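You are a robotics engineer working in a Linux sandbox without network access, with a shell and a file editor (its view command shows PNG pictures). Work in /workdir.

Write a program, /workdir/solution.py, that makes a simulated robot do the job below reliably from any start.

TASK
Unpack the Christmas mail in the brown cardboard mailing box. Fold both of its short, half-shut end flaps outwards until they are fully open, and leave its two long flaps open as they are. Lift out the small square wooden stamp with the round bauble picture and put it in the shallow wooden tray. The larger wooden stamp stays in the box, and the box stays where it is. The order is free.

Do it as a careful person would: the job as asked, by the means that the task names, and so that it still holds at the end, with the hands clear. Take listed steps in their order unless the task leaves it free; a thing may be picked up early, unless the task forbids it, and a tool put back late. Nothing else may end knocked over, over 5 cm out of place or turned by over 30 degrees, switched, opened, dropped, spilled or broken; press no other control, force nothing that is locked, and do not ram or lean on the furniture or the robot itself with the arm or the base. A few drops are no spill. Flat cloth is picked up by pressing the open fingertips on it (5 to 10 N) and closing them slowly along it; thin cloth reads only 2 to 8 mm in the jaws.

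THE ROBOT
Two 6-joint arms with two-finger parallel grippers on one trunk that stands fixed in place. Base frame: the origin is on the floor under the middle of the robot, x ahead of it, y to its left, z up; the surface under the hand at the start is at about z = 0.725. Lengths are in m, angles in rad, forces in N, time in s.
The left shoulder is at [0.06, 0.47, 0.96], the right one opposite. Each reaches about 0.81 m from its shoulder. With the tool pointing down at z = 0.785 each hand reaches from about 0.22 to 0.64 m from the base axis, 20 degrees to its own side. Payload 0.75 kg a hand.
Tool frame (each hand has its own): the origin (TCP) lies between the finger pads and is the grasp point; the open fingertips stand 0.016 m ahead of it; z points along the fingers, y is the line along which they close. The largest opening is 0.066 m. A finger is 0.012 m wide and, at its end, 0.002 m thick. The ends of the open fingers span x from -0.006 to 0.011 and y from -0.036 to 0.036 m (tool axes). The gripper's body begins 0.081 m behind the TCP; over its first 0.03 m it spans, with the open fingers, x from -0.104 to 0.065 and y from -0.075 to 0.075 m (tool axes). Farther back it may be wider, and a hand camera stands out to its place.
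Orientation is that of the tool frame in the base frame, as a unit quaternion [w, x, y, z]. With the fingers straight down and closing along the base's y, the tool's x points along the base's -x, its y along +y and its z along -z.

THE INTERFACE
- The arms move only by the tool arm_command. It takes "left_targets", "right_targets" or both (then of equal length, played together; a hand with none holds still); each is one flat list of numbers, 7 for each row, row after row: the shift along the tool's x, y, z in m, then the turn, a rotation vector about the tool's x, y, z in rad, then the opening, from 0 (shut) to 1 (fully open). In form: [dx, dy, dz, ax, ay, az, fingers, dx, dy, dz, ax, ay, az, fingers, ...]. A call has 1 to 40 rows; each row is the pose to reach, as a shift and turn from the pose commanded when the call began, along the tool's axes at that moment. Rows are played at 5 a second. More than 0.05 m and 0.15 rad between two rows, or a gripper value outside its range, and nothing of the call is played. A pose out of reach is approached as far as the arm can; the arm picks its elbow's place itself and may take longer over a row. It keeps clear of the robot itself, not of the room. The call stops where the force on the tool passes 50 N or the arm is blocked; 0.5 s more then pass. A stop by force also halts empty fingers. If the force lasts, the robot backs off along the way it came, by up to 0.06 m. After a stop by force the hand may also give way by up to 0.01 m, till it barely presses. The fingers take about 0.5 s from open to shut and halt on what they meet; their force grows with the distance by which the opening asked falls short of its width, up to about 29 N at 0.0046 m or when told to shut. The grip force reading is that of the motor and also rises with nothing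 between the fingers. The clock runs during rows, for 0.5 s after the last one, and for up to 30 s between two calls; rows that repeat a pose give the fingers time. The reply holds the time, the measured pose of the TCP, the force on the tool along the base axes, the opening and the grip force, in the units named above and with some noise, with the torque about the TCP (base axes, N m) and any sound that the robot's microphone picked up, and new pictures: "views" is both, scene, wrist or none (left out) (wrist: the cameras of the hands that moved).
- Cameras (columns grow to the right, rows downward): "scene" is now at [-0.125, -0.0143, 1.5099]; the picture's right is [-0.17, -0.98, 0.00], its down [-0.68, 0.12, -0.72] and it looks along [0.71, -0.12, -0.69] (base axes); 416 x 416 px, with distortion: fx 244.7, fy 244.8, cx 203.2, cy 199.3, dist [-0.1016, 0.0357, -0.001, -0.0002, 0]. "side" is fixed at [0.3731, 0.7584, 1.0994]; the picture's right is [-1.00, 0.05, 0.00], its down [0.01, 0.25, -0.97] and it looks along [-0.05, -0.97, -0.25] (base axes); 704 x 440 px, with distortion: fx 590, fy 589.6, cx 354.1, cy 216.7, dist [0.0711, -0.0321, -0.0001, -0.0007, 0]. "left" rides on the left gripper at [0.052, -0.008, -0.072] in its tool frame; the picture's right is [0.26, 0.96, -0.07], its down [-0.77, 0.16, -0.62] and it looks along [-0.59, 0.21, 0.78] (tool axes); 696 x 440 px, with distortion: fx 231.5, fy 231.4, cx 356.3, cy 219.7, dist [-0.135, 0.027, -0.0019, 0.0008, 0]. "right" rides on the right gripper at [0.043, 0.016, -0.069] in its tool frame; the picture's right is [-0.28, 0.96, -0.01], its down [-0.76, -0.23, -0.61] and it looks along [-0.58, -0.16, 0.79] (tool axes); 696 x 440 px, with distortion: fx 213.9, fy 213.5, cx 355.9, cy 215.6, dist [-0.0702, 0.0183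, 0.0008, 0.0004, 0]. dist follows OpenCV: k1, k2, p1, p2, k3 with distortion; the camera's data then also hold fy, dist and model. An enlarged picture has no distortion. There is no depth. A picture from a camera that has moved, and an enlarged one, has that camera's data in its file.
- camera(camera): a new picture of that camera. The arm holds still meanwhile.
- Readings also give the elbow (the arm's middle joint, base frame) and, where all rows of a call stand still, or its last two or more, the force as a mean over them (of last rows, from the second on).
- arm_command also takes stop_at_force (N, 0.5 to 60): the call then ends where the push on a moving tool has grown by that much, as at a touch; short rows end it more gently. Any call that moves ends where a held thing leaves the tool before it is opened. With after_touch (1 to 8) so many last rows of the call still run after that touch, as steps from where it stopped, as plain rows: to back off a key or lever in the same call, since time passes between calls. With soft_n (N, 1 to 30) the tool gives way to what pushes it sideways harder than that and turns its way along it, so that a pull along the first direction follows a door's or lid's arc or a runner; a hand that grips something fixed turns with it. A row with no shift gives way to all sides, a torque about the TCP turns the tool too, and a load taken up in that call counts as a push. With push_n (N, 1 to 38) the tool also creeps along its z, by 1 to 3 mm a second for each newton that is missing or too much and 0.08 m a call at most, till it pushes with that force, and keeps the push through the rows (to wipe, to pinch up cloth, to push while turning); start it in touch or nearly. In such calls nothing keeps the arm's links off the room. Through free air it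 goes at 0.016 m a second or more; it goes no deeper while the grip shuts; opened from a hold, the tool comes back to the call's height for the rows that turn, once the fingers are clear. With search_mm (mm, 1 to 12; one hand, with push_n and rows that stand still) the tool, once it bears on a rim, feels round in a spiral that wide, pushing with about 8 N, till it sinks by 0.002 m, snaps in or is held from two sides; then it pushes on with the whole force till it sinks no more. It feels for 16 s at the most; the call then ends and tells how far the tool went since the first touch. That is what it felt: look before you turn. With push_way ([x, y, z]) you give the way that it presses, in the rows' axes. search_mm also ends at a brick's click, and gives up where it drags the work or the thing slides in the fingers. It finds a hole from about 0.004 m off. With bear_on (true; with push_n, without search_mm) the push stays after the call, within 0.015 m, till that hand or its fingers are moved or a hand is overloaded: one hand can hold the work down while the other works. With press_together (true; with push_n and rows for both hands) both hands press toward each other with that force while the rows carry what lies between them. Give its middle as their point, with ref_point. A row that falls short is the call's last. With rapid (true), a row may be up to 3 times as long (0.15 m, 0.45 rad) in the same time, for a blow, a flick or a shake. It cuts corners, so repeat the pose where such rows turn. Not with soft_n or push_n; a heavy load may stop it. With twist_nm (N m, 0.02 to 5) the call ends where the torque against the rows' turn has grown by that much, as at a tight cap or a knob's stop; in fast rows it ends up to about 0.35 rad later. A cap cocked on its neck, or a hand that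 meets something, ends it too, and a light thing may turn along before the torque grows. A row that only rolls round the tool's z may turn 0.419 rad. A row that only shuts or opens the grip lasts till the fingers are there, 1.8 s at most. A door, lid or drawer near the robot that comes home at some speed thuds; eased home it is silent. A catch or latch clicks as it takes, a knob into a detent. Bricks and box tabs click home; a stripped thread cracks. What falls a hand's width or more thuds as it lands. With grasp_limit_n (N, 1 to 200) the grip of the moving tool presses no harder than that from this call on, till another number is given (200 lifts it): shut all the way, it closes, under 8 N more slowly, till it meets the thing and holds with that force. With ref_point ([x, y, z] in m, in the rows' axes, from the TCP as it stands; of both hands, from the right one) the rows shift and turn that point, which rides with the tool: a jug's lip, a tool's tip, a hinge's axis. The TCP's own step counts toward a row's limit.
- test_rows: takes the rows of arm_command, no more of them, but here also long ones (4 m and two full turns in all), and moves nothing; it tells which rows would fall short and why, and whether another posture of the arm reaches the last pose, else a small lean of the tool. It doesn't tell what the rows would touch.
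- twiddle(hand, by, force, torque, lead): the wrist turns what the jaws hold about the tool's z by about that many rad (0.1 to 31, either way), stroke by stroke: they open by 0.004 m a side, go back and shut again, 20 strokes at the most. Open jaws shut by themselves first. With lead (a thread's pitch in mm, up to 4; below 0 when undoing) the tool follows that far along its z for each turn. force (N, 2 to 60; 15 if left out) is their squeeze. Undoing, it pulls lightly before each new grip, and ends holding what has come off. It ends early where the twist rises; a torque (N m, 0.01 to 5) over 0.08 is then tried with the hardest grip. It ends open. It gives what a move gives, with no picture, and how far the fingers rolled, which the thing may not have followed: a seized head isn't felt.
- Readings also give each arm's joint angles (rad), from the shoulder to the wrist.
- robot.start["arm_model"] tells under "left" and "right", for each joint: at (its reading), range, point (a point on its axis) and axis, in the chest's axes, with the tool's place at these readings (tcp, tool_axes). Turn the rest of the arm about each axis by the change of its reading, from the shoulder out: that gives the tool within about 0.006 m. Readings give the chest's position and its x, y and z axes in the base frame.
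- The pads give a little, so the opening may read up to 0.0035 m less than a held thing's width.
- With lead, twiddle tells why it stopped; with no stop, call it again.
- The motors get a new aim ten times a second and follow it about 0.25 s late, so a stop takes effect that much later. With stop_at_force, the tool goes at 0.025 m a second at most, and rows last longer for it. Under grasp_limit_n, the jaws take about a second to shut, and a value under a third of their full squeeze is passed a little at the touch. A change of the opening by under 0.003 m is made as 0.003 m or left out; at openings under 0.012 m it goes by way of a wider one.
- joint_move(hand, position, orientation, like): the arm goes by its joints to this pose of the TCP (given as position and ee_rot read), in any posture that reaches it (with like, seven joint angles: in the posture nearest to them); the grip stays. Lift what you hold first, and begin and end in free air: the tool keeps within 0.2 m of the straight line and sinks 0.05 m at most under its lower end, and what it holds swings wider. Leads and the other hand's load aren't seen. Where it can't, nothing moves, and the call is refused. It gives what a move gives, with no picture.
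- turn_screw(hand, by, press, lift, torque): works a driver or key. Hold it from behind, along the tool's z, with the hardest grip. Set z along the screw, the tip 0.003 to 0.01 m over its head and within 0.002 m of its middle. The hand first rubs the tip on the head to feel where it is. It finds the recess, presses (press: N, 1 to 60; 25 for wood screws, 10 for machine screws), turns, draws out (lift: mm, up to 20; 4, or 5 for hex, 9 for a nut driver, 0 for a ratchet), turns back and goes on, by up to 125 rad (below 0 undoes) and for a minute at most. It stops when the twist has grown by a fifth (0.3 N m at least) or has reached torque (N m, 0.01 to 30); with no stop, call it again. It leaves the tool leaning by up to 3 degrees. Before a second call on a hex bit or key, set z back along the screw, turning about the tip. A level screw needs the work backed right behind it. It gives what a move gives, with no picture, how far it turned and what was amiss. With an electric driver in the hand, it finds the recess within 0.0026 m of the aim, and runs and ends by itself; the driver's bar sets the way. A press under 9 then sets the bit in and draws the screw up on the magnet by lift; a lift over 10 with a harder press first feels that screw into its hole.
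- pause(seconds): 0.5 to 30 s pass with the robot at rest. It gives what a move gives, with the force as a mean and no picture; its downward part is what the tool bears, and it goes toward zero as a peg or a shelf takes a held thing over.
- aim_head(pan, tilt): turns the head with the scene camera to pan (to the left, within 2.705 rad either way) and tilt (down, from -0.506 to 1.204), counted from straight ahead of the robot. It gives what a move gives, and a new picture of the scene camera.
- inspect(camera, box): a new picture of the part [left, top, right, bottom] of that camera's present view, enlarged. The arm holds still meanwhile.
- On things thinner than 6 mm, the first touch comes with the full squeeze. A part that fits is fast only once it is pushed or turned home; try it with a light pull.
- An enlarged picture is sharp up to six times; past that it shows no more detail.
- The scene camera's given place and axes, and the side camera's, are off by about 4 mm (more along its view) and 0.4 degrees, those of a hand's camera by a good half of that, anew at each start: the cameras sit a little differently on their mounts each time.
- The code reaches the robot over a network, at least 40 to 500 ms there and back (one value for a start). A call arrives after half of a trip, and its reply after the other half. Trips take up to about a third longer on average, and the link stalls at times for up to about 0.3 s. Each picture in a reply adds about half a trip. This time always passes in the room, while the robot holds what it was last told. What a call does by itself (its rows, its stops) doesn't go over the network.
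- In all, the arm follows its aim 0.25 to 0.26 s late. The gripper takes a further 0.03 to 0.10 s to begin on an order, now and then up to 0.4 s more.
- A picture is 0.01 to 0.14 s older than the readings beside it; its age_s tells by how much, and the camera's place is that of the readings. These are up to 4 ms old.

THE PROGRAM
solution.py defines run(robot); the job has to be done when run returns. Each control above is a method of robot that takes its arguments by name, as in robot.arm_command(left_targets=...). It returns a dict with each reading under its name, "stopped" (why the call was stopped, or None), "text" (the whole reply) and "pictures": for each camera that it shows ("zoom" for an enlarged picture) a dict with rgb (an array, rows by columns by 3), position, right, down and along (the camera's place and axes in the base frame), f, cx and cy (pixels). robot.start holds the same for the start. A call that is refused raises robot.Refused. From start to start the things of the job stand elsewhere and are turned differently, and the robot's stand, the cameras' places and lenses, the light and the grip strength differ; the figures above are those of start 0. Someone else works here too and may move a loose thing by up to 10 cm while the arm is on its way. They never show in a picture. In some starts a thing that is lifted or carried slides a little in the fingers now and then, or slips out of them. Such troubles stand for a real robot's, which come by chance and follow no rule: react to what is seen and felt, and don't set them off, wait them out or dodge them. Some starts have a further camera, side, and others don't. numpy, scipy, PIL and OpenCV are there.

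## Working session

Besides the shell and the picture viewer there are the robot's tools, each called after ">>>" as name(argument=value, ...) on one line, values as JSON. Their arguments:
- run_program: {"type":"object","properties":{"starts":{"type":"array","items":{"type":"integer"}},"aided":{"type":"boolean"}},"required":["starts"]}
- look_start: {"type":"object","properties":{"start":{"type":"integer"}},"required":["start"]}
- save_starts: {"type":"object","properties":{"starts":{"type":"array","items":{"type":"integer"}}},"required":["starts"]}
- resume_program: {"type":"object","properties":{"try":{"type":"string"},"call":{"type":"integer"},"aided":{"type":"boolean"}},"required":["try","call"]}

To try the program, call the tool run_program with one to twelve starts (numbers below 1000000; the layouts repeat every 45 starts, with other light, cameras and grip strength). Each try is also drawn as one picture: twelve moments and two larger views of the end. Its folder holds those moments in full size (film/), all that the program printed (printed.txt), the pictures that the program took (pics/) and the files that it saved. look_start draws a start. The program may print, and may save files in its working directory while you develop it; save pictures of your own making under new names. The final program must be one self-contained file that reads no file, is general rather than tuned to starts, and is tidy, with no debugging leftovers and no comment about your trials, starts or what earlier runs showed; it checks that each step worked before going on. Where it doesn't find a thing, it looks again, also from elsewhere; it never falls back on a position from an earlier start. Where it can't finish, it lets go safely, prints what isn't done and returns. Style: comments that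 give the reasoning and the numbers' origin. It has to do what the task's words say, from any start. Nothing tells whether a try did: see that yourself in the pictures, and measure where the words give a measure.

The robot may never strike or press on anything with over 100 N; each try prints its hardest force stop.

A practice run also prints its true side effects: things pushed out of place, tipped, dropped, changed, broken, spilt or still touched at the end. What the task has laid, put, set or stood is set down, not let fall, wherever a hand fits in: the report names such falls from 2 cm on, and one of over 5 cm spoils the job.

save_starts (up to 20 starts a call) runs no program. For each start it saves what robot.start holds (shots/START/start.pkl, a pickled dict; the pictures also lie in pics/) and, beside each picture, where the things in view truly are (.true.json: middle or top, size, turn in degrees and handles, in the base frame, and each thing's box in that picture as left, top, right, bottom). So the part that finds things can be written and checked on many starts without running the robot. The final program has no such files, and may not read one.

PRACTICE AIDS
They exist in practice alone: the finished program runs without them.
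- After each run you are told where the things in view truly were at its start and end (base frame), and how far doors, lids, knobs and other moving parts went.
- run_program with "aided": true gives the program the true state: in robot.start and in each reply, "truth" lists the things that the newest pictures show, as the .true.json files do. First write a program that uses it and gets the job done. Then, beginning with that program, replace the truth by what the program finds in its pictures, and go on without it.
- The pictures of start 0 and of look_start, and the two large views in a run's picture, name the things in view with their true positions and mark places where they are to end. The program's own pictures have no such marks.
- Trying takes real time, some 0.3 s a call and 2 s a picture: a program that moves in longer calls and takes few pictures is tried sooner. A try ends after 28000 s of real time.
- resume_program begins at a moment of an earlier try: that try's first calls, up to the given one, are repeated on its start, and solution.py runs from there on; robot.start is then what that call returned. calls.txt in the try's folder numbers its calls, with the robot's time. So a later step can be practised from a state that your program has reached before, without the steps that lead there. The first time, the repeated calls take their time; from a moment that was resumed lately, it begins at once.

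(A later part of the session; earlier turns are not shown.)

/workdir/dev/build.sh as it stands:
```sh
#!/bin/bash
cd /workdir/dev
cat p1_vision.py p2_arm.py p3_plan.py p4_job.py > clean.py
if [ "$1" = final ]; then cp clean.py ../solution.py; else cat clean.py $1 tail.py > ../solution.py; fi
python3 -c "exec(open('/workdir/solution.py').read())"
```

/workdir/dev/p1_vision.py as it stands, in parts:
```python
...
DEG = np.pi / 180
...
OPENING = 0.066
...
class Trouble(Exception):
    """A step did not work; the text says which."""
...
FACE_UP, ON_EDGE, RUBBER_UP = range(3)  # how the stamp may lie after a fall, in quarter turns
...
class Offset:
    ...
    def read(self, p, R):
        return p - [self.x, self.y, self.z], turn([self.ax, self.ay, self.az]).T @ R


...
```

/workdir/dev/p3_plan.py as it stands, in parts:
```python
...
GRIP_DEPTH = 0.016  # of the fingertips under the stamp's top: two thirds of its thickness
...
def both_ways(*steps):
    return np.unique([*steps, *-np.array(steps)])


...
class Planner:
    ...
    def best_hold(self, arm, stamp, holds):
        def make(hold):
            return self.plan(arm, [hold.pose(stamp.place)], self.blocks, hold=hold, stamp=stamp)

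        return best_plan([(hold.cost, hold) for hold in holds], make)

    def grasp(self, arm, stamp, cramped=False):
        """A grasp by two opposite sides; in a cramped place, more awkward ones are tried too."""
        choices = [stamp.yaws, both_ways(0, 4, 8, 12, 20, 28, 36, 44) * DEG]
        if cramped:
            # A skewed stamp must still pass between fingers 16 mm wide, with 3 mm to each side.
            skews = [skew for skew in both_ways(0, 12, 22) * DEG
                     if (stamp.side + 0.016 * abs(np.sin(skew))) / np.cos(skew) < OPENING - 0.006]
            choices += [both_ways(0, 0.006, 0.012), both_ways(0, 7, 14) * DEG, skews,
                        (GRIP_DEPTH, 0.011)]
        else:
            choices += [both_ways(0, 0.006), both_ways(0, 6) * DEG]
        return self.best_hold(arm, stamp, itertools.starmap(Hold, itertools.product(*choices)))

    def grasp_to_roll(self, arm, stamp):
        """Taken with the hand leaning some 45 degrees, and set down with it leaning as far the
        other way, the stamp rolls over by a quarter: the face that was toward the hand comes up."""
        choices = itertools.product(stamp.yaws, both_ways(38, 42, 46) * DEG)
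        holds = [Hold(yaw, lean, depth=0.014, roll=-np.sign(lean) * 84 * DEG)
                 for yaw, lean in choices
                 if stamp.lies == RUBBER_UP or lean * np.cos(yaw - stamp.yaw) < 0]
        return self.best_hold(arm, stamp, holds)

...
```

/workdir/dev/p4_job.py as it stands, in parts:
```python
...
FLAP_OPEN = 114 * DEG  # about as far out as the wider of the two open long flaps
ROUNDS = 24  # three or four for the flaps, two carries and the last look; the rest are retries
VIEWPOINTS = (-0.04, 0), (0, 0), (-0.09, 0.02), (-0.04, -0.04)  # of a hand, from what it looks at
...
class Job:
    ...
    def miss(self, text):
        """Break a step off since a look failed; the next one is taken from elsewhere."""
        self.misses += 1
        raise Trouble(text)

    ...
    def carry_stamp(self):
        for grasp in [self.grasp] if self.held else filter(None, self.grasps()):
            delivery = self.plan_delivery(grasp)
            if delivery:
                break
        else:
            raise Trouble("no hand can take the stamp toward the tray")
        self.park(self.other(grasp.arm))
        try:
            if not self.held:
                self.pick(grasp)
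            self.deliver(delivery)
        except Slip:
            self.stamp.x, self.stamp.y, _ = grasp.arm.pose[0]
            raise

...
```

```bash
cd /workdir/dev && sed -n 1,330p p1_vision.py
```

```text
"""Unpack the mailing box: fold out its end flaps and put the bauble stamp in the tray.

The box, the tray and the stamp are modelled as a few blocks whose edges are fitted to the
pictures. The head camera finds them; a hand camera adds the scale and tells how that hand
truly lies against its readings. As a rule neither arm reaches both the box and the tray, so
the left hand sets the stamp down on bare table between them and the right hand takes it on.
"""
import contextlib
import copy
import itertools
from dataclasses import dataclass, replace

import cv2
import numpy as np
from scipy.optimize import minimize
from scipy.spatial.transform import Rotation

X, Y, Z = np.eye(3)
DEG = np.pi / 180
DOWN = np.diag([-1.0, 1.0, -1.0])  # fingers down, closing along the base's y
OPENING = 0.066
TIP = 0.016  # the fingertips stand this far ahead of the TCP


class Trouble(Exception):
    """A step did not work; the text says which."""


class Slip(Trouble):
    """The robot stopped since it no longer feels what was between the fingers."""


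def turn(vector):
    return cv2.Rodrigues(np.asarray(vector, float))[0]


def turn_of(matrix):
    return Rotation.from_matrix(matrix).as_rotvec()


def unit(vectors):
    return vectors / (np.linalg.norm(vectors, axis=-1, keepdims=True) + 1e-12)


def best_of(results):
    """Of tuples that begin with a score."""
    return max(results, key=lambda result: result[0])


def wrap(angle, period=2 * np.pi):
    return (angle + period / 2) % period - period / 2


# ---------------------------------------------------------------------------------------------
# Models. A block is a 4 x 3 array: its middle, then its three half axes.
# ---------------------------------------------------------------------------------------------

CARD = 0.003  # single-wall corrugated card


def block(middle, size):
    return np.vstack([middle, np.diag(size) / 2])


def moved(blocks, p, R):
    blocks = np.array(blocks) @ R.T
    blocks[:, 0] += p
    return blocks


@dataclass
class Thing:
    x: float
    y: float
    z: float
    yaw: float

    @property
    def place(self):
        return np.array([self.x, self.y, self.z])

    @property
    def axes(self):
        return turn(Z * self.yaw)

    def local(self, points):
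        return (points - self.place) @ self.axes

    def placed(self, blocks):
        return moved(blocks, self.place, self.axes)


@dataclass
class Container(Thing):
    """Stands on the table at height z, with its length along its own y."""
    length: float
    width: float
    height: float

    def walls(self, wall, floor, end_height):
        parts = [block(Z * floor / 2, [self.width, self.length, floor])]
        for side in (-1, 1):
            parts.append(block([side * (self.width - wall) / 2, 0, self.height / 2],
                               [wall, self.length, self.height]))
            parts.append(block([0, side * (self.length - wall) / 2, end_height / 2],
                               [self.width, wall, end_height]))
        return parts

    def covers(self, points, margin=0.0):
        half = np.array([self.width, self.length]) / 2 + margin
        return (np.abs(self.local(points)[..., :2]) < half).all(-1)

    def at_height(self, z, eye):
        """The copy standing at height z that looks just the same from the eye."""
        k = (z - eye[2]) / (self.z - eye[2])
        x, y, _ = eye + k * (self.place - eye)
        return replace(self, x=x, y=y, z=z, length=k * self.length, width=k * self.width,
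                       height=k * self.height)


@dataclass
class Box(Container):
    """Flap angles count from shut. These are first guesses; the pictures correct them."""
    left: float = 30 * DEG
    right: float = 30 * DEG
    front: float = 115 * DEG
    back: float = 100 * DEG

    END_FLAP, LONG_FLAP = 0.44, 0.47  # their lengths over the box's width, as this kind is cut
    OUTWARD = {"left": Y, "right": -Y, "front": -X, "back": X}

    @property
    def top(self):
        return self.z + self.height + self.LONG_FLAP * self.width

    def flap(self, name):
        """Hinge middle, length and half of the hinge line of a flap, in the box's frame."""
        out = self.OUTWARD[name]
        if name in ("left", "right"):  # these fold in under the long flaps, between the walls
            return (out * (self.length - CARD) / 2 + Z * (self.height - CARD),
                    self.END_FLAP * self.width, X * (self.width / 2 - 2 * CARD))
        return (out * (self.width - CARD) / 2 + Z * self.height,
                self.LONG_FLAP * self.width, Y * (self.length - CARD) / 2)

    def blocks(self, without=None):
        parts = self.walls(CARD, CARD, self.height - CARD)
        for name, out in self.OUTWARD.items():
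            if name != without:
                hinge, length, across = self.flap(name)
                cos, sin = np.cos(getattr(self, name)), np.sin(getattr(self, name))
                half = (Z * sin - out * cos) * length / 2
                parts.append([hinge + half, half, across, (out * sin + Z * cos) * CARD / 2])
        return self.placed(parts)


@dataclass
class Tray(Container):
    BOARD = 0.006  # thickness of its walls and its floor
    RIM = 0.004  # the rim is rounded, so its outline is that of a thinner wall

    def blocks(self):
        return self.placed(self.walls(self.RIM, self.BOARD, self.height))


FACE_UP, ON_EDGE, RUBBER_UP = range(3)  # how the stamp may lie after a fall, in quarter turns


@dataclass
class Stamp(Thing):
    """Its place is the middle of its top face. On edge, its picture looks along its own x."""
    side: float
    lies: int = FACE_UP
    thick: float = 0.023  # wood and rubber; good to 3 mm, and setting down feels for the rest

    WOOD = 0.78  # its share of the thickness
    RUBBER = 0.92  # the rubber's side over the wood's
    RING = 0.306  # radius of the bauble in the picture over the stamp's side
    RING_SHIFT = 0.08  # it sits off the middle by this share, to leave room for its cap

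    @property
    def size(self):
        return np.roll([self.side, self.side, self.thick], self.lies % 2)

    @property
    def yaws(self):
        """The turns at which its body fills the same space."""
        return wrap(self.yaw + np.arange(0, 4, 1 + self.lies % 2) * np.pi / 2)

    def blocks(self):
        """What has clear edges: of a flat stamp the top face, of a standing one wood and rubber."""
        if self.lies == ON_EDGE:
            wood = self.size * [self.WOOD, 1, 1]
            rubber = self.size * [1 - self.WOOD, self.RUBBER, self.RUBBER]
            return self.placed([block((X * rubber - Z * wood) / 2, wood),
                                block(-(X + Z) * wood / 2, rubber)])
        side = self.side * (self.RUBBER if self.lies == RUBBER_UP else 1)
        return self.placed([block([0, 0, 0], [side, side, 0.0002])])

    def body(self):
        return self.placed([block(-Z * self.size / 2, self.size)])


@dataclass
class Offset:
    """How a hand lies against its readings: a shift, and a turn about the TCP, in base axes."""
    x: float = 0.0
    y: float = 0.0
    z: float = 0.0
    ax: float = 0.0
    ay: float = 0.0
    az: float = 0.0

    def unknown(self, share=1.0):
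        """Its numbers for a fit. The robot's description gives some millimetres and 2 to 6
        degrees; from one posture to another they change by a share of that."""
        return [(self, "x y z", share * 0.007), (self, "ax ay az", share * 0.06)]

    def true(self, p, R):
        return p + [self.x, self.y, self.z], turn([self.ax, self.ay, self.az]) @ R

    def read(self, p, R):
        return p - [self.x, self.y, self.z], turn([self.ax, self.ay, self.az]).T @ R


def corners(blocks):
    signs = np.array(list(itertools.product((-1, 1), repeat=3)))
    return blocks[:, :1] + signs @ blocks[:, 1:]


# The corners of the last 3 cm of the open fingers, as hand cameras show them on average.
SEEN_FINGERS = np.array([[(x, side * y, 0.021 - back) for back in (0, 0.03)
                          for x in (-0.003 - 0.2 * back, 0.006 + 0.2 * back)
                          for y in (0.0353, 0.0368 + 0.45 * back)] for side in (-1, 1)])


def finger_blocks(gap):
    """The two wedge-shaped fingers as stairs, in the tool's frame."""
    parts = []
    for side, back in itertools.product((-1, 1), np.arange(1, 9) * 0.011):
        grown = min(back, 0.06)  # they widen over their first 6 cm, to 54 by 28 mm
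        wide, thick = 0.012 + 0.7 * grown, 0.002 + 0.43 * grown
        parts.append(block([0.002, side * (gap + thick) / 2, TIP - back + 0.0055],
                           [wide, thick, 0.011]))
    return np.array(parts)


def hand_points(gap):
    """Points every 6 mm along the edges of the hand's parts, in the tool's frame.

    The spans are those of the robot's description; the shape between them is the hand's
    outline as seen from the side.
    """
    bracket = moved([block([0, 0, 0], [0.046, 0.044, 0.024])], [-0.084, 0, -0.112],
                    turn(25 * DEG * Y))
    parts = [*finger_blocks(gap), *bracket,
             block([0, 0, -0.084], [0.04, 0.152, 0.024]),  # the fingers' rail
             block([0.043, 0, -0.082], [0.044, 0.056, 0.022]),  # the camera, on either hand
             block([-0.01, 0, -0.16], [0.1, 0.08, 0.1])]  # motor and wrist
    points = []
    for part in corners(np.array(parts)):
        for a, bit in itertools.product(range(8), (1, 2, 4)):
            if not a & bit:
                count = int(np.linalg.norm(part[a] - part[a | bit]) / 0.006) + 1
                points.append(np.linspace(part[a], part[a | bit], count + 1))
    points = np.vstack(points)
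    return points[np.unique(np.round(points / 0.005), axis=0, return_index=True)[1]]


def distances(points, blocks):
    """From each point to the nearest block; 0 inside one."""
    half = np.linalg.norm(blocks[:, 1:], axis=2)
    local = (points - blocks[:, :1]) @ unit(blocks[:, 1:]).transpose(0, 2, 1)
    return np.linalg.norm(np.maximum(np.abs(local) - half[:, None], 0), axis=2).min(0)


def first_hits(blocks, eye, points):
    """Where the ray to each point first meets a block: 1 at the point, inf if nowhere."""
    inverse = np.linalg.inv(blocks[:, 1:])
    origin, ray = (eye - blocks[:, :1]) @ inverse, (points - eye) @ inverse + 1e-12
    a, b = (-1 - origin) / ray, (1 - origin) / ray
    enter, leave = np.minimum(a, b).max(2), np.maximum(a, b).min(2)
    return np.where((enter < leave) & (enter > 0), enter, np.inf).min(0)


# ---------------------------------------------------------------------------------------------
# Pictures, and fitting the models to them
# ---------------------------------------------------------------------------------------------

def sample(image, pixels):
    grid = pixels.astype(np.float32).reshape(len(pixels), -1, 2)
    values = cv2.remap(image, grid, None, cv2.INTER_LINEAR)
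    return values.reshape(pixels.shape[:-1] + image.shape[2:])


def plane(thing, half_x, half_y, step):
    """A level grid of points round a thing's place; rows run along its x."""
    xs, ys = np.arange(-half_x, half_x, step), np.arange(-half_y, half_y, step)
    return thing.place + xs[:, None, None] * thing.axes[:, 0] + ys[:, None] * thing.axes[:, 1]


def white_of(rgb):
    """The table is the largest bright thing in a view from above, so it is the white card."""
    darkest = rgb.min(2)
    return np.maximum(np.median(rgb[darkest >= np.percentile(darkest, 75)], axis=0), 0.01)


class View:
    """A picture with its camera and that camera's white. A hand's also has the read tool pose."""

    def __init__(self, picture, white, tool=None, offset=None):
        self.eye = np.array(picture["position"], float)
        axes = np.array([picture["right"], picture["down"], picture["along"]]).T
        self.axes = Rotation.from_matrix(axes).as_matrix()
        self.focal = np.array([picture["f"], picture.get("fy", picture["f"])])
        self.centre = np.array([picture["cx"], picture["cy"]])
        self.distortion = np.array(picture.get("dist", np.zeros(5)), float)
        self.tool, self.offset, self.own_offset = tool, offset, Offset()

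        rgb = cv2.GaussianBlur(np.float32(picture["rgb"] / white), (0, 0), 0.8)
        rgb /= white_of(rgb).mean()  # the exposure changes from picture to picture
        self.rgb = rgb
        self.tone = np.sqrt(180 * rgb + 8)  # the root evens out contrast in light and shade
        red, green, blue = cv2.split(cv2.GaussianBlur(rgb, (0, 0), 0.8))
        self.warmth = (red - blue) / (red + blue + 0.04)  # table 0, card and wood over 0.25
        self.brown = ((self.warmth > 0.2) & (red > 0.9 * green)).astype(np.float32)
        self.red = (red > 2.7 * green + 0.02).astype(np.float32)  # card up to 2.3, rubber from 3.4
        self.bare = ((np.abs(self.warmth) < 0.12) & (green > 0.45)).astype(np.float32)
        # The robot is dark and colourless; edges on it or beside it are not the model's.
        robot = ((green < 0.3) & (self.warmth < 0.1)).astype(np.uint8)
        robot = cv2.morphologyEx(robot, cv2.MORPH_OPEN, np.ones((7, 7), np.uint8))
```

```bash
cd /workdir/dev && sed -n 330,775p p1_vision.py
```

```text
        robot = cv2.morphologyEx(robot, cv2.MORPH_OPEN, np.ones((7, 7), np.uint8))
        self.clear = 1 - cv2.dilate(robot, np.ones((9, 9), np.uint8))

    def true_tool(self):
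        return self.own_offset.true(*self.offset.true(*self.tool))

    def fingers(self):
        """What the open fingers hide, with 2 mm to spare on each."""
        return moved(finger_blocks(OPENING - 0.004), *self.true_tool()) if self.tool else ()

    def pose(self):
        if self.tool is None:
            return self.eye, self.axes
        p, R = self.true_tool()
        change = R @ self.tool[1].T
        return p + change @ (self.eye - self.tool[0]), change @ self.axes

    def project(self, points):
        eye, axes = self.pose()
        d = (points - eye) @ axes
        depth = np.maximum(d[..., 2], 1e-3)
        x, y = d[..., 0] / depth, d[..., 1] / depth
        k1, k2, p1, p2, k3 = self.distortion
        r2 = np.minimum(x * x + y * y, 6.0)  # the polynomial means nothing outside the picture
        gain = 1 + r2 * (k1 + r2 * (k2 + r2 * k3))
        bent = [x * gain + 2 * p1 * x * y + p2 * (r2 + 2 * x * x),
                y * gain + 2 * p2 * x * y + p1 * (r2 + 2 * y * y)]
        return np.stack(bent, -1) * self.focal + self.centre

    def less(self, before):
        """Of two enlarged views from one place: this one, with tone only where it has changed."""
        rows, columns = np.indices(self.tone.shape[:2])
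        rays = np.insert((np.dstack([columns, rows]) - self.centre) / self.focal, 2, 1, axis=2)
        earlier = sample(before.tone, before.project(self.eye + rays @ self.axes.T))
        view, change = copy.copy(self), self.tone - earlier
        view.tone = (change - np.median(change, axis=(0, 1))) * (earlier > 0)
        return view


class Edges:
    """Points along the visible outlines of blocks, each matched to an edge in a picture."""

    def __init__(self, blocks, view, reach, others=(), gap=0.007):
        self.view = view
        eye, axes = view.pose()
        self.index, self.local, along = self.outlines(blocks, eye, gap)
        points = self.points(blocks)
        out = unit(np.cross(points - eye, along))
        out *= np.sign(np.sum(out * (points - blocks[self.index, 0]), 1))[:, None]

        # An edge shows where the ray that just misses it goes on for 5 mm or more.
        solids = np.array([*blocks, *others, *view.fingers()])
        far = np.linalg.norm(points - eye, axis=1)
        beyond = (first_hits(solids, eye, points + 0.0003 * out) - 1) * far
        pixels = view.project(points)
        normal = unit(view.project(points + 0.001 * along) - pixels)[:, ::-1] * [1, -1]
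        outward = view.project(points + 0.001 * out) - pixels
        # Misses count in pixels, or close up in tenths of gap: the model is no truer than that.
        per_mm = np.sum(normal * outward, 1)
        normal *= np.copysign(np.clip(100 * gap * np.abs(per_mm), 1, 3), per_mm)[:, None]
        keep = ((beyond > 0.005) & ((points - eye) @ axes[:, 2] > 0.45 * far)
                & (sample(view.clear, pixels) > 0))
        shift, strength = self.search(pixels, normal, np.isinf(beyond), reach)
        self.index, self.local, self.normal = self.index[keep], self.local[keep], normal[keep]
        self.found, self.strength = (pixels + shift[:, None] * normal)[keep], strength[keep]

    @staticmethod
    def outlines(blocks, eye, gap):
        """Points on the edges between a face that looks at the eye and one that does not."""
        index, local, along = [], [], []
        for number, part in enumerate(blocks):
            seen_from = np.linalg.solve(part[1:].T, eye - part[0])
            for k, a, b in itertools.product(range(3), (-1, 1), (-1, 1)):
                i, j = (k + 1) % 3, (k + 2) % 3
                count = int(2 * np.linalg.norm(part[1 + k]) / gap)
                if count >= 2 and (seen_from[i] * a > 1) != (seen_from[j] * b > 1):
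                    line = np.zeros((count, 3))
                    line[:, i], line[:, j] = a, b
                    line[:, k] = (2 * np.arange(count) + 1) / count - 1
                    local.append(line)
                    index += [number] * count
                    along += [part[1 + k]] * count
        return np.array(index), np.vstack(local), unit(np.array(along))

    def search(self, pixels, normal, against_table, reach):
        """The best edge within reach pixels along each normal: its shift and strength (0-1)."""
        steps = np.arange(-reach - 1, reach + 1.01, 0.5)
        sideways = np.array([-2, 0, 2])[:, None] * (normal[:, ::-1] * [1, -1])[:, None, None]
        grid = (pixels[:, None] + steps[:, None] * normal[:, None])[:, :, None] + sideways
        profile, clear = sample(self.view.tone, grid).mean(2), sample(self.view.clear, grid).min(2)
        slope = profile[:, 2:] - profile[:, :-2]
        # Against the table, blue rises and the inner side is brown, which rules out shadows.
        # Other edges may go either way.
        inside = sample(self.view.warmth, grid[:, 1:-1, 1] - 2.5 * normal[:, None])
        size = np.where(against_table[:, None],
                        1.5 * np.maximum(slope[..., 2], 0) * np.clip(inside / 0.15, 0, 1) ** 2,
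                        np.linalg.norm(slope, axis=2))
        before, at, after, steps = size[:, :-2], size[:, 1:-1], size[:, 2:], steps[2:-2]
        peak = (at >= before) & (at > after) & (clear[:, :-4] * clear[:, 4:] > 0)
        best = np.arange(len(pixels)), (at * peak * np.exp(-(steps / reach) ** 2)).argmax(1)
        bend = np.minimum(before[best] - 2 * at[best] + after[best], -1e-6)
        fine = np.clip(0.25 * (before[best] - after[best]) / bend, -0.25, 0.25)
        # Grain alone gives slopes of up to about 0.15.
        return steps[best[1]] + fine, np.clip((at[best] - 0.15) / 0.5, 0, 1) * peak[best]

    def points(self, blocks):
        parts = blocks[self.index]
        return parts[:, 0] + np.einsum("ni,nij->nj", self.local, parts[:, 1:])

    def misses(self, blocks):
        off = self.view.project(self.points(blocks)) - self.found
        return np.sum(off * self.normal, 1) / np.sum(self.normal ** 2, 1)


def support(blocks, view, others=(), gap=0.007):
    """For each point of the visible outline, how well it lies on an edge, from 0 to 1."""
    edges = Edges(blocks, view, 3, others, gap)
    return edges.strength * np.exp(-(edges.misses(blocks) / 1.5) ** 2)


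def agreement(blocks, view, others=(), gap=0.007):
    """The share of the visible outline that lies on an edge; under 30 points count for less."""
    points = support(blocks, view, others, gap)
    return float(points.sum() / max(len(points), 30))


def fit(things, views, free, reaches, others=(), gap=0.007, head_start=0.0):
    """Adjust things, in place, till their outlines lie on the pictures' edges.

    free lists (object, names of its numbers, how far each is likely to be off); reaches gives
    the search width in pixels for each round, the first of which begins head_start away from
    the present numbers. Returns the agreement in the worst view.
    """
    unknowns = [(owner, name) for owner, names, _ in free for name in names.split()]
    stiffness = np.array([spread ** -2.0 for _, names, spread in free for _ in names.split()])

    def blocks_for(numbers):
        for (owner, name), number in zip(unknowns, numbers):
            setattr(owner, name, float(number))
        return np.concatenate([thing.blocks() for thing in things])

    def misses_for(numbers):
        blocks = blocks_for(numbers)
        return np.concatenate([edges.misses(blocks) for edges in matches])

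    first = np.array([getattr(owner, name) for owner, name in unknowns])
    values = first + head_start
    for reach in reaches:
        matches = [Edges(blocks_for(values), view, reach, others, gap) for view in views]
        strength = np.concatenate([edges.strength for edges in matches])
        misses = misses_for(values)
        slopes = np.array([misses_for(values + 1e-5 * nudge) - misses
                           for nudge in np.eye(len(values))]) / 1e-5
        step = np.zeros(len(values))
        for share in (0.6, 0.3, 0.2, 0.2, 0.2):  # ever less patient with wrong matches
            left = (misses + step @ slopes) / max(0.8, share * reach)
            weights = strength / (1 + left ** 2) ** 2 / max(1, reach / 4) ** 2
            step = -np.linalg.solve((slopes * weights) @ slopes.T + np.diag(stiffness),
                                    slopes @ (weights * misses) + stiffness * (values - first))
        values = values + step
    return min(agreement(blocks_for(values), view, others, gap) for view in views)


FINE = (5, 4, 3, 2, 2)
NEAR = (12, 9, 7) + FINE
WIDE = (24, 24, 16) + NEAR  # 24 pixels are 6 degrees in a hand camera


def brown_rectangles(view, area):
    """Up to three brown, oblong patches of the box's and tray's size on the plane of area."""
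    step = 0.005
    grid = plane(area, 0.4, 0.7, step)
    brown = sample(view.brown, view.project(grid))
    best, shapes = np.full(brown.shape, -1.0), np.zeros(brown.shape + (2,))
    window = plane(Thing(0, 0, 0, 0), 0.3, 0.3, step)
    for length, yaw in itertools.product(0.24 * 1.1 ** np.arange(8), np.arange(-90, 90, 10) * DEG):
        shape = Container(0, 0, 0, yaw, length, 0.68 * length, 0)
        inside = shape.covers(window)
        rim = shape.covers(window, 0.02) & ~inside
        score = cv2.filter2D(brown, -1, inside / inside.sum() - rim / rim.sum(),
                             borderType=cv2.BORDER_CONSTANT)
        shapes[score > best] = length, yaw
        best = np.maximum(best, score)
    found = []
    while len(found) < 3 and best.max() > 0.4:
        at = np.unravel_index(best.argmax(), best.shape)
        length, yaw = shapes[at]
        found.append(Container(*grid[at], yaw, length, 0.68 * length, 0))
        best[found[-1].covers(grid, 0.05)] = -1
    return found


def fit_shape(thing, view, reaches):
    """Fit place and size at a given table height, which one camera alone cannot tell."""
    return fit([thing], [view], [(thing, "x y length", 0.03), (thing, "yaw", 0.2),
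                                 (thing, "width", 0.1 * thing.width),
                                 (thing, "height", 0.1 * thing.height)], reaches)


def fit_place(thing, view, reaches, other):
    free = [(thing, "x y", 0.02), (thing, "yaw", 0.1)]
    return fit([thing], [view], free, reaches, other.blocks())


def best_cover(gain, outlines, count, step):
    """The numbers, within four steps of 0, for which some convex outlines hold the most gain."""
    def loss(numbers):
        mask = np.zeros(gain.shape, np.uint8)
        for pixels in outlines(numbers):
            cv2.fillConvexPoly(mask, cv2.convexHull(np.int32(16 * pixels)), 1, shift=4)
        return -gain[mask > 0].sum()

    simplex = step * np.vstack([np.zeros(count), np.eye(count)])
    return minimize(loss, simplex[0], method="Nelder-Mead", bounds=[(-4 * step, 4 * step)] * count,
                    options={"initial_simplex": simplex, "maxfev": 150}).x


def mount_error(views):
    """How far a hand camera sits from its given place, in tool axes, told by its open fingers.

    They alone stay dark in all of its pictures: under 0.15, where even card reaches 0.35.
    """
    view, (p, R) = views[0], views[0].tool
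    gain = np.clip((0.25 - np.max([each.rgb[..., 0] for each in views], axis=0)) / 0.1, -1, 1)

    def outlines(shift):
        return view.project(p + (SEEN_FINGERS - shift) @ R.T)

    near_tips = np.zeros(gain.shape, np.uint8)
    for pixels in outlines(0):  # 55 pixels are some 2 cm there
        cv2.circle(near_tips, np.int32(pixels[:4].mean(0)).tolist(), 55, 1, -1)
    return best_cover(gain * near_tips, outlines, 3, 0.003)


def cover_brown(thing, view):
    """Shift, turn and scale a guess till its silhouette holds most brown and least else."""
    def changed(by):
        k = 1 + 3 * by[3]  # the factors 3 and 6 make all four move the rim about alike
        return replace(thing, x=thing.x + by[0], y=thing.y + by[1], yaw=thing.yaw + 6 * by[2],
                       length=k * thing.length, width=k * thing.width, height=k * thing.height)

    def outlines(by):
        return view.project(corners(changed(by).blocks()))

    return changed(best_cover(2 * view.brown - 1, outlines, 4, 0.02))


def best_shape(guesses, view):
    guesses = [cover_brown(guess, view) for guess in guesses]
    scores = [fit_shape(guess, view, (7,) + FINE) for guess in guesses]
    return guesses[int(np.argmax(scores))] if scores and max(scores) > 0.7 else None


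def find_box(view, patches, **flaps):
    """Seen from the head, the box with its flaps covers more table than it stands on."""
    guesses = []
    for patch, twist in itertools.product(patches, (-12 * DEG, 12 * DEG)):
        length = 0.87 * patch.length
        x, y, _ = patch.at_height(patch.z + 0.2 * length, view.eye).place
        guesses.append(Box(x, y, patch.z, patch.yaw + twist, length, 0.38 * length, 0.23 * length,
                           **flaps))
    return best_shape(guesses, view)


def find_tray(view, patches, box):
    """A shallow tray, some 25 mm high, covers about as much table as it stands on."""
    guesses = []
    for patch, ratio in itertools.product(patches, (0.6, 0.72)):
        if np.isinf(first_hits(box.blocks(), view.eye, patch.place[None])):  # not the box's own
            x, y, _ = patch.at_height(patch.z + 0.014, view.eye).place
            size = patch.length, ratio * patch.length, 0.025
            guesses.append(Tray(x, y, patch.z, patch.yaw, *size))
    return best_shape(guesses, view)


def measure_flaps(box, view):
    """Try every angle of each end flap, since a fit only finds what is near, then refine."""
    angles = np.arange(0, 181, 3) * DEG
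    for name in ("left", "right"):
        # A sum, since a share would favour angles that hide the flap; 0.3 is what chance gives.
        scores = [np.sum(support(replace(box, **{name: angle}).blocks(), view) - 0.3)
                  for angle in angles]
        setattr(box, name, angles[np.argmax(scores)])
    return fit([box], [view], [(box, "x y", 0.003), (box, "yaw", 0.02),
                               (box, "left right", 3 * DEG)], FINE)


def peaks(score, grid, count, apart):
    """Where on a grid the highest scores are, at least so many metres apart."""
    for _ in range(count):
        at = np.unravel_index(score.argmax(), score.shape)
        yield at
        score = score * (np.linalg.norm(grid - grid[at], axis=2) >= apart)


def rings(view, grid, radii):
    """The three best thin dark circles on a grid of 1 mm: (contrast, middle, radius)."""
    pixels = view.project(grid)
    light = np.log(cv2.GaussianBlur(sample(view.rgb[..., 0].copy(), pixels), (0, 0), 0.7) + 0.05)

    def shifted(image, by):
        return cv2.warpAffine(image, np.array([[1, 0, -by[1]], [0, 1, -by[0]]]),
                              image.shape[::-1], borderMode=cv2.BORDER_REPLICATE)

    spokes = [np.array([np.cos(a), np.sin(a)]) for a in np.arange(16) * np.pi / 8]
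    dips = [np.minimum(shifted(light, 2.5 * s), shifted(light, -2.5 * s)) - light for s in spokes]
    best, size = np.zeros_like(light), np.zeros_like(light)
    for radius in radii:
        around = np.sort([shifted(d, 1000 * radius * s) for d, s in zip(dips, spokes)], axis=0)
        score = around[3:6].mean(0)  # the bauble's cap and its wavy line spoil up to three spokes
        size[score > best] = radius
        best = np.maximum(best, score)
    best *= cv2.blur(sample(view.red, pixels), (15, 15)) < 0.3  # the rubber bears a ring too
    return [(float(best[at]), grid[at], float(size[at])) for at in peaks(best, grid, 3, 0.01)]


def bauble_likeness(view, stamp):
    """Correlation of the top face with a drawn bauble: ring, wavy line, cap and loop."""
    drawing = np.zeros((200, 200), np.float32)  # 200 pixels to the side, the cap downwards
    middle, radius = 100 - round(200 * Stamp.RING_SHIFT), round(200 * Stamp.RING)
    across = np.arange(-radius, radius)
    wave = np.c_[100 + across, middle + 2 + 10 * np.cos(across / 11)]
    cv2.circle(drawing, (100, middle), radius, 1, 3)
    cv2.polylines(drawing, [np.int32(wave)], False, 1, 3)
    cv2.rectangle(drawing, (88, middle + radius), (112, middle + radius + 20), 1, -1)
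    cv2.circle(drawing, (100, middle + radius + 31), 11, 1, 3)
    drawing = cv2.resize(drawing, (50, 50), interpolation=cv2.INTER_AREA)[3:-3, 3:-3]
    grid = plane(stamp, 0.4301 * stamp.side, 0.4301 * stamp.side, stamp.side / 50)
    seen = -sample(view.tone, view.project(grid))[..., 0]
    drawing, seen = (cv2.GaussianBlur(image, (0, 0), 1.2) - cv2.GaussianBlur(image, (0, 0), 4)
                     for image in (drawing, seen))
    return unit(drawing.ravel()) @ unit(seen.ravel())


def square_round(view, middle, radius):
    """The stamp's top face round a ring. The step in tone along its border tells its size and
    turn; which of the four sides the cap is on, the picture tells better."""
    normals = np.array([X, Y, -X, -Y])[:, None]
    border = normals / 2 + np.linspace(-0.42, 0.42, 12)[:, None] * np.cross(Z, normals)

    def square(yaw, side):
        return Stamp(*(middle + Stamp.RING_SHIFT * side * turn(Z * yaw) @ X), yaw, side)

    def contrast(stamp):
        points = stamp.side * border + np.multiply.outer([-0.0015, 0.0015], normals)
        inner, outer = sample(view.tone, view.project(stamp.place + points @ stamp.axes.T))
        return np.sqrt(np.linalg.norm((inner - outer).mean(1), axis=1)).sum()

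    sides = np.array([0.96, 1.0, 1.04]) * radius / Stamp.RING
    squares = [square(yaw, side) for yaw in np.arange(0, 360, 4) * DEG for side in sides]
    best = max(squares, key=contrast)
    return max((square(best.yaw + quarter * np.pi / 2, best.side) for quarter in range(4)),
               key=lambda stamp: bauble_likeness(view, stamp))


def with_table(blocks, stamp):
    """Pale wood isn't browner than its shadow, so the table is put in as just another block."""
    return [*blocks, block(stamp.place - 0.2 * Z, [2, 2, 0.01])]


def fit_stamp(stamp, views, others, spread, reaches=(3, 3, 2, 2)):
    free = [(stamp, *entry) for entry in {"x y": 0.003, "yaw": 0.1, **spread}.items()]
    return fit([stamp], views, free, reaches, with_table(others, stamp), gap=0.003)


def find_bauble(view, grid, others, sides):
    """The wooden square with the bauble on it, as it would lie on the grid's plane, or None."""
    for contrast, middle, radius in rings(view, grid, np.arange(*sides, 0.0015) * Stamp.RING):
        if contrast > 0.01:
            stamp = square_round(view, middle, radius)
            fit_stamp(stamp, [view], others, {"side": 0.002})
            if bauble_likeness(view, stamp) > 0.45:  # it gives 0.7 or more, other drawings 0.3
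                return stamp
    return None


def find_rubber(view, grid, others, sides):
    """The same for the red square that the stamp shows when it lies upside down."""
    red = np.uint8(cv2.blur(sample(view.red, view.project(grid)), (5, 5)) > 0.5)
    for outline in cv2.findContours(red, cv2.RETR_EXTERNAL, cv2.CHAIN_APPROX_SIMPLE)[0]:
        points = grid[outline[:, 0, 1], outline[:, 0, 0]]
        middle, size, yaw = cv2.minAreaRect(np.float32(points[:, :2]))
        filled = 1e-6 * cv2.contourArea(outline) > 0.75 * np.prod(size)
        size = np.array(size) / Stamp.RUBBER
        # Seen at a slant, the rubber's own edge makes the patch up to a fifth longer.
        if filled and sides[0] < size.min() < sides[1] and size.max() < 1.3 * size.min():
            stamp = Stamp(*middle, points[0, 2], yaw * DEG, size.min(), RUBBER_UP)
            fit_stamp(stamp, [view], others, {"side": 0.002})
            return stamp
    return None


def fit_on_edge(stamp, view, others, spread):
    """Fit a standing stamp. Returns a score that is about 1 if all of it shows as it should."""
    fit_stamp(stamp, [view], others, {"x y": 0.01, "thick": 0.001, **spread}, NEAR[1:])
    (middle, across, along, up), _ = stamp.blocks()
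    top = np.array([[middle + up, across, along, 0.001 * up]])
    # Its outline is some five sides long and its top's border three; four fifths of that show.
    shown = sum(support(blocks, view, with_table(others, stamp), 0.003).sum()
                for blocks in (stamp.blocks(), top)) * 0.003 / (6.5 * stamp.side)
    # Red and blue against green is about 0 for any brown or grey, and more along the rubber.
    line = across + np.linspace(-0.7, 0.7, 15)[:, None] * along
    back, front = np.log(sample(view.rgb, view.project(stamp.place + [-line, line])) + 0.02)
    return shown + np.clip(np.mean((back - front) @ [1, -2, 1]), -0.1, 0.1)


def find_on_edge(view, floor, others, side):
    """On edge the stamp may show neither face, so it is sought in a view of what has changed,
    over a grid of 2 mm. Yields (score, stamp) for each place that may hold it."""
    grid = floor + Z * side / 2
    changed = np.linalg.norm(sample(view.tone, view.project(grid)), axis=2) > 1  # twice the grain
    seen = first_hits(others, view.eye, grid.reshape(-1, 3)).reshape(changed.shape) > 1
    new = cv2.GaussianBlur(np.float32(seen & changed), (0, 0), 5)
    # The patch includes the shadow and may lack the pale top, so fits also begin beside and beyond.
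    starts = list(itertools.product((0, 0.012), (-0.008, 0, 0.008), np.arange(0, 360, 20) * DEG))
    for at in peaks(new, grid, 3, 1.5 * side):
        if new[at] > 0.6:  # a solid patch, not the streak that a shifted shadow leaves
            stamps = [Stamp(*floor[at] + [x, y, side], yaw, side, ON_EDGE) for x, y, yaw in starts]
            yield best_of((fit_on_edge(stamp, view, others, {}), stamp) for stamp in stamps)


def free_spots(grid, free, least, ample):
    """(Cost, point) every 14 mm of a 2 mm grid, where all is free for the least way round."""
    room = 0.002 * cv2.distanceTransform(np.pad(np.uint8(free), 1), cv2.DIST_L2, 5)[1:-1, 1:-1]
    grid, room = grid[::7, ::7], room[::7, ::7]
    return [(0.5 * max(ample - r, 0), p) for p, r in zip(grid[room > least], room[room > least])]


def tray_spots(view, tray, side):
    floor = replace(tray, z=tray.z + tray.BOARD)
    grid = plane(floor, tray.width / 2 - tray.BOARD, tray.length / 2 - tray.BOARD, 0.002)
    tone = cv2.GaussianBlur(sample(view.tone, view.project(grid)), (0, 0), 0.7)
    # The grain runs lengthwise, so along its length the bare floor hardly changes.
    change = np.linalg.norm(np.gradient(tone, axis=1), axis=2)
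    taken = cv2.morphologyEx(np.uint8(change > 0.4), cv2.MORPH_OPEN, np.ones((2, 2), np.uint8))
    taken = cv2.morphologyEx(taken, cv2.MORPH_CLOSE, np.ones((1, 20), np.uint8))
    return free_spots(grid, taken == 0, 0.71 * side, 0.06)  # 0.71: half the stamp's diagonal


def table_spots(view, area, side):
    """Bare table is pale and smooth; its edge shows as a step, whatever the floor's colour."""
    grid = plane(area, 0.2, 0.25, 0.002)
    pixels = view.project(grid)
    tone = cv2.GaussianBlur(sample(view.tone, pixels).mean(2), (0, 0), 1)
    free = (sample(view.bare, pixels) > 0.5) & (np.hypot(*np.gradient(tone)) < 0.15)
    return free_spots(grid, free, 0.71 * side, 0.05)
```

```bash
cd /workdir/dev && cat ed.py && python3 - <<'EOF'
import re
def sub(f,a,b):
    s=open(f).read(); assert s.count(a)==1,(f,a,s.count(a)); open(f,'w').write(s.replace(a,b))
sub('p1_vision.py','''the left hand sets the stamp down on bare table between them and the right hand takes it on.
"""''','''the left hand sets the stamp down on bare table between them and the right hand takes it on.

Every step begins with a fresh look, which also checks the step before. So a box or tray that was
moved, or a stamp that slipped, is found again; a stamp that tumbled is first rolled face up.
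"""''')
sub('p3_plan.py','''        choices = [stamp.yaws, both_ways(0, 4, 8, 12, 20, 28, 36, 44) * DEG]
        if cramped:
            # A skewed stamp must still pass between fingers 16 mm wide, with 3 mm to each side.
            skews = [skew for skew in both_ways(0, 12, 22) * DEG
                     if (stamp.side + 0.016 * abs(np.sin(skew))) / np.cos(skew) < OPENING - 0.006]
            choices += [both_ways(0, 0.006, 0.012), both_ways(0, 7, 14) * DEG, skews,
                        (GRIP_DEPTH, 0.011)]
        else:
            choices += [both_ways(0, 0.006), both_ways(0, 6) * DEG]
        return self.best_hold(arm, stamp, itertools.starmap(Hold, itertools.product(*choices)))
''','''        choices = [stamp.yaws, both_ways(0, 4, 8, 12, 20, 28, 36, 44) * DEG]
        if cramped:
            # A skewed stamp must still pass between fingers 16 mm wide, with 3 mm to each side.
            skews = [skew for skew in both_ways(0, 12, 22) * DEG
                     if (stamp.side + 0.016 * abs(np.sin(skew))) / np.cos(skew) < OPENING - 0.006]
            choices += [both_ways(0, 0.006, 0.012), both_ways(0, 7, 14) * DEG, skews,
                        (GRIP_DEPTH, 0.011)]
        else:
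            choices += [both_ways(0, 0.006), both_ways(0, 6) * DEG]
        holds = itertools.starmap(Hold, itertools.product(*choices))
        if stamp.lies == ON_EDGE:  # its sides are then too narrow to be taken off their middle
            holds = [hold for hold in holds if not hold.shift and not hold.skew]
        return self.best_hold(arm, stamp, holds)
''')
sub('p3_plan.py','''        choices = itertools.product(stamp.yaws, both_ways(38, 42, 46) * DEG)
''','''        choices = itertools.product(stamp.yaws, both_ways(38, 42, 46) * DEG)
        # The last 6 degrees it tips by itself, which keeps the hand's body off the table. The
        # grip is shallower, since a leaning finger's corner reaches 5 mm lower than its tip.
''')
sub('p4_job.py','''ROUNDS = 24  # three or four for the flaps, two carries and the last look; the rest are retries''',
 '''ROUNDS = 24  # three or four for the flaps, two carries and the last look; the rest are for mishaps''')
sub('p4_job.py','''            raise Trouble("no hand can take the stamp toward the tray")''','''            self.miss("no hand can take the stamp toward the tray")''')
sub('p4_job.py','''        """Break a step off since a look failed; the next one is taken from elsewhere."""''','''        """Break a step off since a look led nowhere; the next one is taken from elsewhere."""''')
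EOF
awk 'length>100{print FILENAME": "FNR}' p*.py; ./build.sh final; python3 -m pyflakes ../solution.py 2>/dev/null; wc -l ../solution.py; md5sum ../solution.py; grep -n "truth\|open(\|pickle" ../solution.py
```

```text
def sub(f,a,b):
    s=open(f).read(); assert s.count(a)==1,(f,a,s.count(a)); open(f,'w').write(s.replace(a,b))
def between(f,a,b,new):
    s=open(f).read(); i=s.index(a); j=s.index(b,i) if b else len(s); open(f,'w').write(s[:i]+new+s[j:])
1641 ../solution.py
c15ade38a531062c81997c6b90ed83c5  ../solution.py
```

```bash
cd /workdir/dev && sed -n 1,40p h1.py; timeout 400 python3 h1.py 2>&1 | tail -15
```

```text
# righting a tipped stamp: planner coverage, on the table as real tries saw it
from c2 import *
exec(open('p4_job.py').read())
import re
from PIL import Image
def from_run(d):
    s,L=pickle.load(open(d+'/rec.pkl','rb')); log=open(d+'/log.txt').read()
    i=log.index('> locate_stamp'); n=int(log[:i].rsplit('\n',1)[1].split()[0])
    m=re.findall(r'confirm True.*?box\((.*?)\)tray\((.*?)\)',log[:i])[-1]
    b,t=([float(x.lstrip('yLRFB'))*(DEG if x[0] in 'yLRFB' else 1) for x in q.split()] for q in m)
    rb=Rb(); rb.start=s; j=Job(rb); j.box=Box(*b); j.tray=Tray(t[0],t[1],b[2],*t[2:]); j.planner=Planner(j.box,j.tray)
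    j.tray_view,j.table_view=(View(L[k][2]['pictures']['zoom'],j.white) for k in (n-2,n-1))
    j.side=float(re.search(r'locate_stamp None Stamp\(.*? s([0-9.]*)',log).group(1))
    j.stamp=Stamp(*j.box.place+Z*.049,j.box.yaw,j.side)
    return j
if __name__=='__main__':
  T0=time.time()
  for k,d in list(enumerate(sorted(glob.glob('../runs/02[0-8]_*/rec.pkl'))[::-1]))[int(sys.argv[1])::2]:
    if time.time()-T0>480: break
    g=np.random.default_rng(k); t0=time.time(); j=from_run(d[:-8]); box=j.box
    for a in j.arms: a.offset=Offset(*g.normal(0,.005,3),*g.normal(0,2.5*DEG,3))
    near=[p for c,p in table_spots(j.table_view,j.middle,j.side) if -.08<p[1]<.2 and p[0]<box.x]
    st=Stamp(*near[g.integers(len(near))],g.uniform(-3,3),j.side,int(g.integers(1,3))); st.z+=st.size[2]; j.stamp=st
    o='%s lies %d:'%(d[17:-8],st.lies)
    for _ in range(6):
        if not j.stamp.lies: break
        for gr in filter(None,j.grasps()):
            pd=j.plan_delivery(gr)
            if pd: break
        else: o+=' NONE %s'%box.local(j.stamp.place)[:2]; break
        j.stamp=pd.stamp
        o+=' %s%s r%.0f->r%.0f;'%(gr.arm.side[0].upper(),'*' if gr.hold.roll else '',gr.work.room*1e3,pd.work.room*1e3)
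    print(o,'%.0fs'%(time.time()-t0),flush=True)
Traceback (most recent call last):
  File "/workdir/dev/h1.py", line 18, in <module>
    for k,d in list(enumerate(sorted(glob.glob('../runs/02[0-8]_*/rec.pkl'))[::-1]))[int(sys.argv[1])::2]:
                                                                                         ~~~~~~~~^^^
IndexError: list index out of range
```

```bash
cd /workdir/dev && sed -i 's/>480: break/>120: break/' h1.py && (timeout 300 python3 h1.py 0 > o1.txt 2>&1 & timeout 300 python3 h1.py 1 > o2.txt 2>&1; wait); cat o1.txt o2.txt | cut -c1-130 | tail -40
```

```text
307 lies 2: R* r18->r19; L* r20->r20; 2s
305 lies 1: R r20->r20; R* r20->r20; 6s
303 lies 1: R r10->r20; R* r20->r20; 4s
302 lies 2: R* r20->r20; L* r20->r18; 6s
300 lies 1: R* r20->r20; 1s
262 lies 2: L* r20->r20; R* r20->r20; 2s
260 lies 1: L r19->r20; R* r20->r20; 1s
258 lies 2: R* r6->r20; R* r20->r20; 4s
256 lies 2: R* r6->r18; R* r19->r20; 5s
254 lies 2: R* r20->r20; R* r20->r20; 11s
251 lies 1: R* r20->r20; 1s
251 lies 1: L r20->r20; R* r20->r20; 0s
249 lies 1: L* r20->r18; 3s
247 lies 2: L* r20->r20; R* r20->r20; 0s
245 lies 2: R* r13->r20; L* r20->r20; 2s
243 lies 2: R* r20->r20; L* r20->r20; 2s
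241 lies 2: R* r20->r9; L* r18->r20; 2s
Traceback (most recent call last):
  File "/workdir/dev/h1.py", line 20, in <module>
    g=np.random.default_rng(k); t0=time.time(); j=from_run(d[:-8]); box=j.box
                                                  ~~~~~~~~^^^^^^^^
  File "/workdir/dev/h1.py", line 13, in from_run
    j.side=float(re.search(r'locate_stamp None Stamp\(.*? s([0-9.]*)',log).group(1))
                 ^^^^^^^^^^^^^^^^^^^^^^^^^^^^^^^^^^^^^^^^^^^^^^^^^^^^^^^^^^^^^^^
AttributeError: 'NoneType' object has no attribute 'group'
306 lies 1: R r6->r3; R* r17->r20; 3s
304 lies 1: R r20->r-24; L* r9->r-0; 48s
301 lies 1: L r19->r8; R* r7->r20; 10s
301 lies 1: L r20->r-18; L* r6->r20; 11s
263 lies 1: L* r20->r20; 1s
261 lies 2: L* r11->r17; R* r20->r19; 6s
259 lies 1: L r19->r-31; R* r10->r19; 13s
257 lies 1: L r6->r20; L* r20->r20; 1s
255 lies 2: R* r20->r20; L* r20->r20; 1s
253 lies 1: R r20->r20; L* r20->r20; 5s
252 lies 2: R r20->r18; R* r17->r13; R* r13->r20; 7s
250 lies 1: L r20->r20; R* r20->r19; 23s
```

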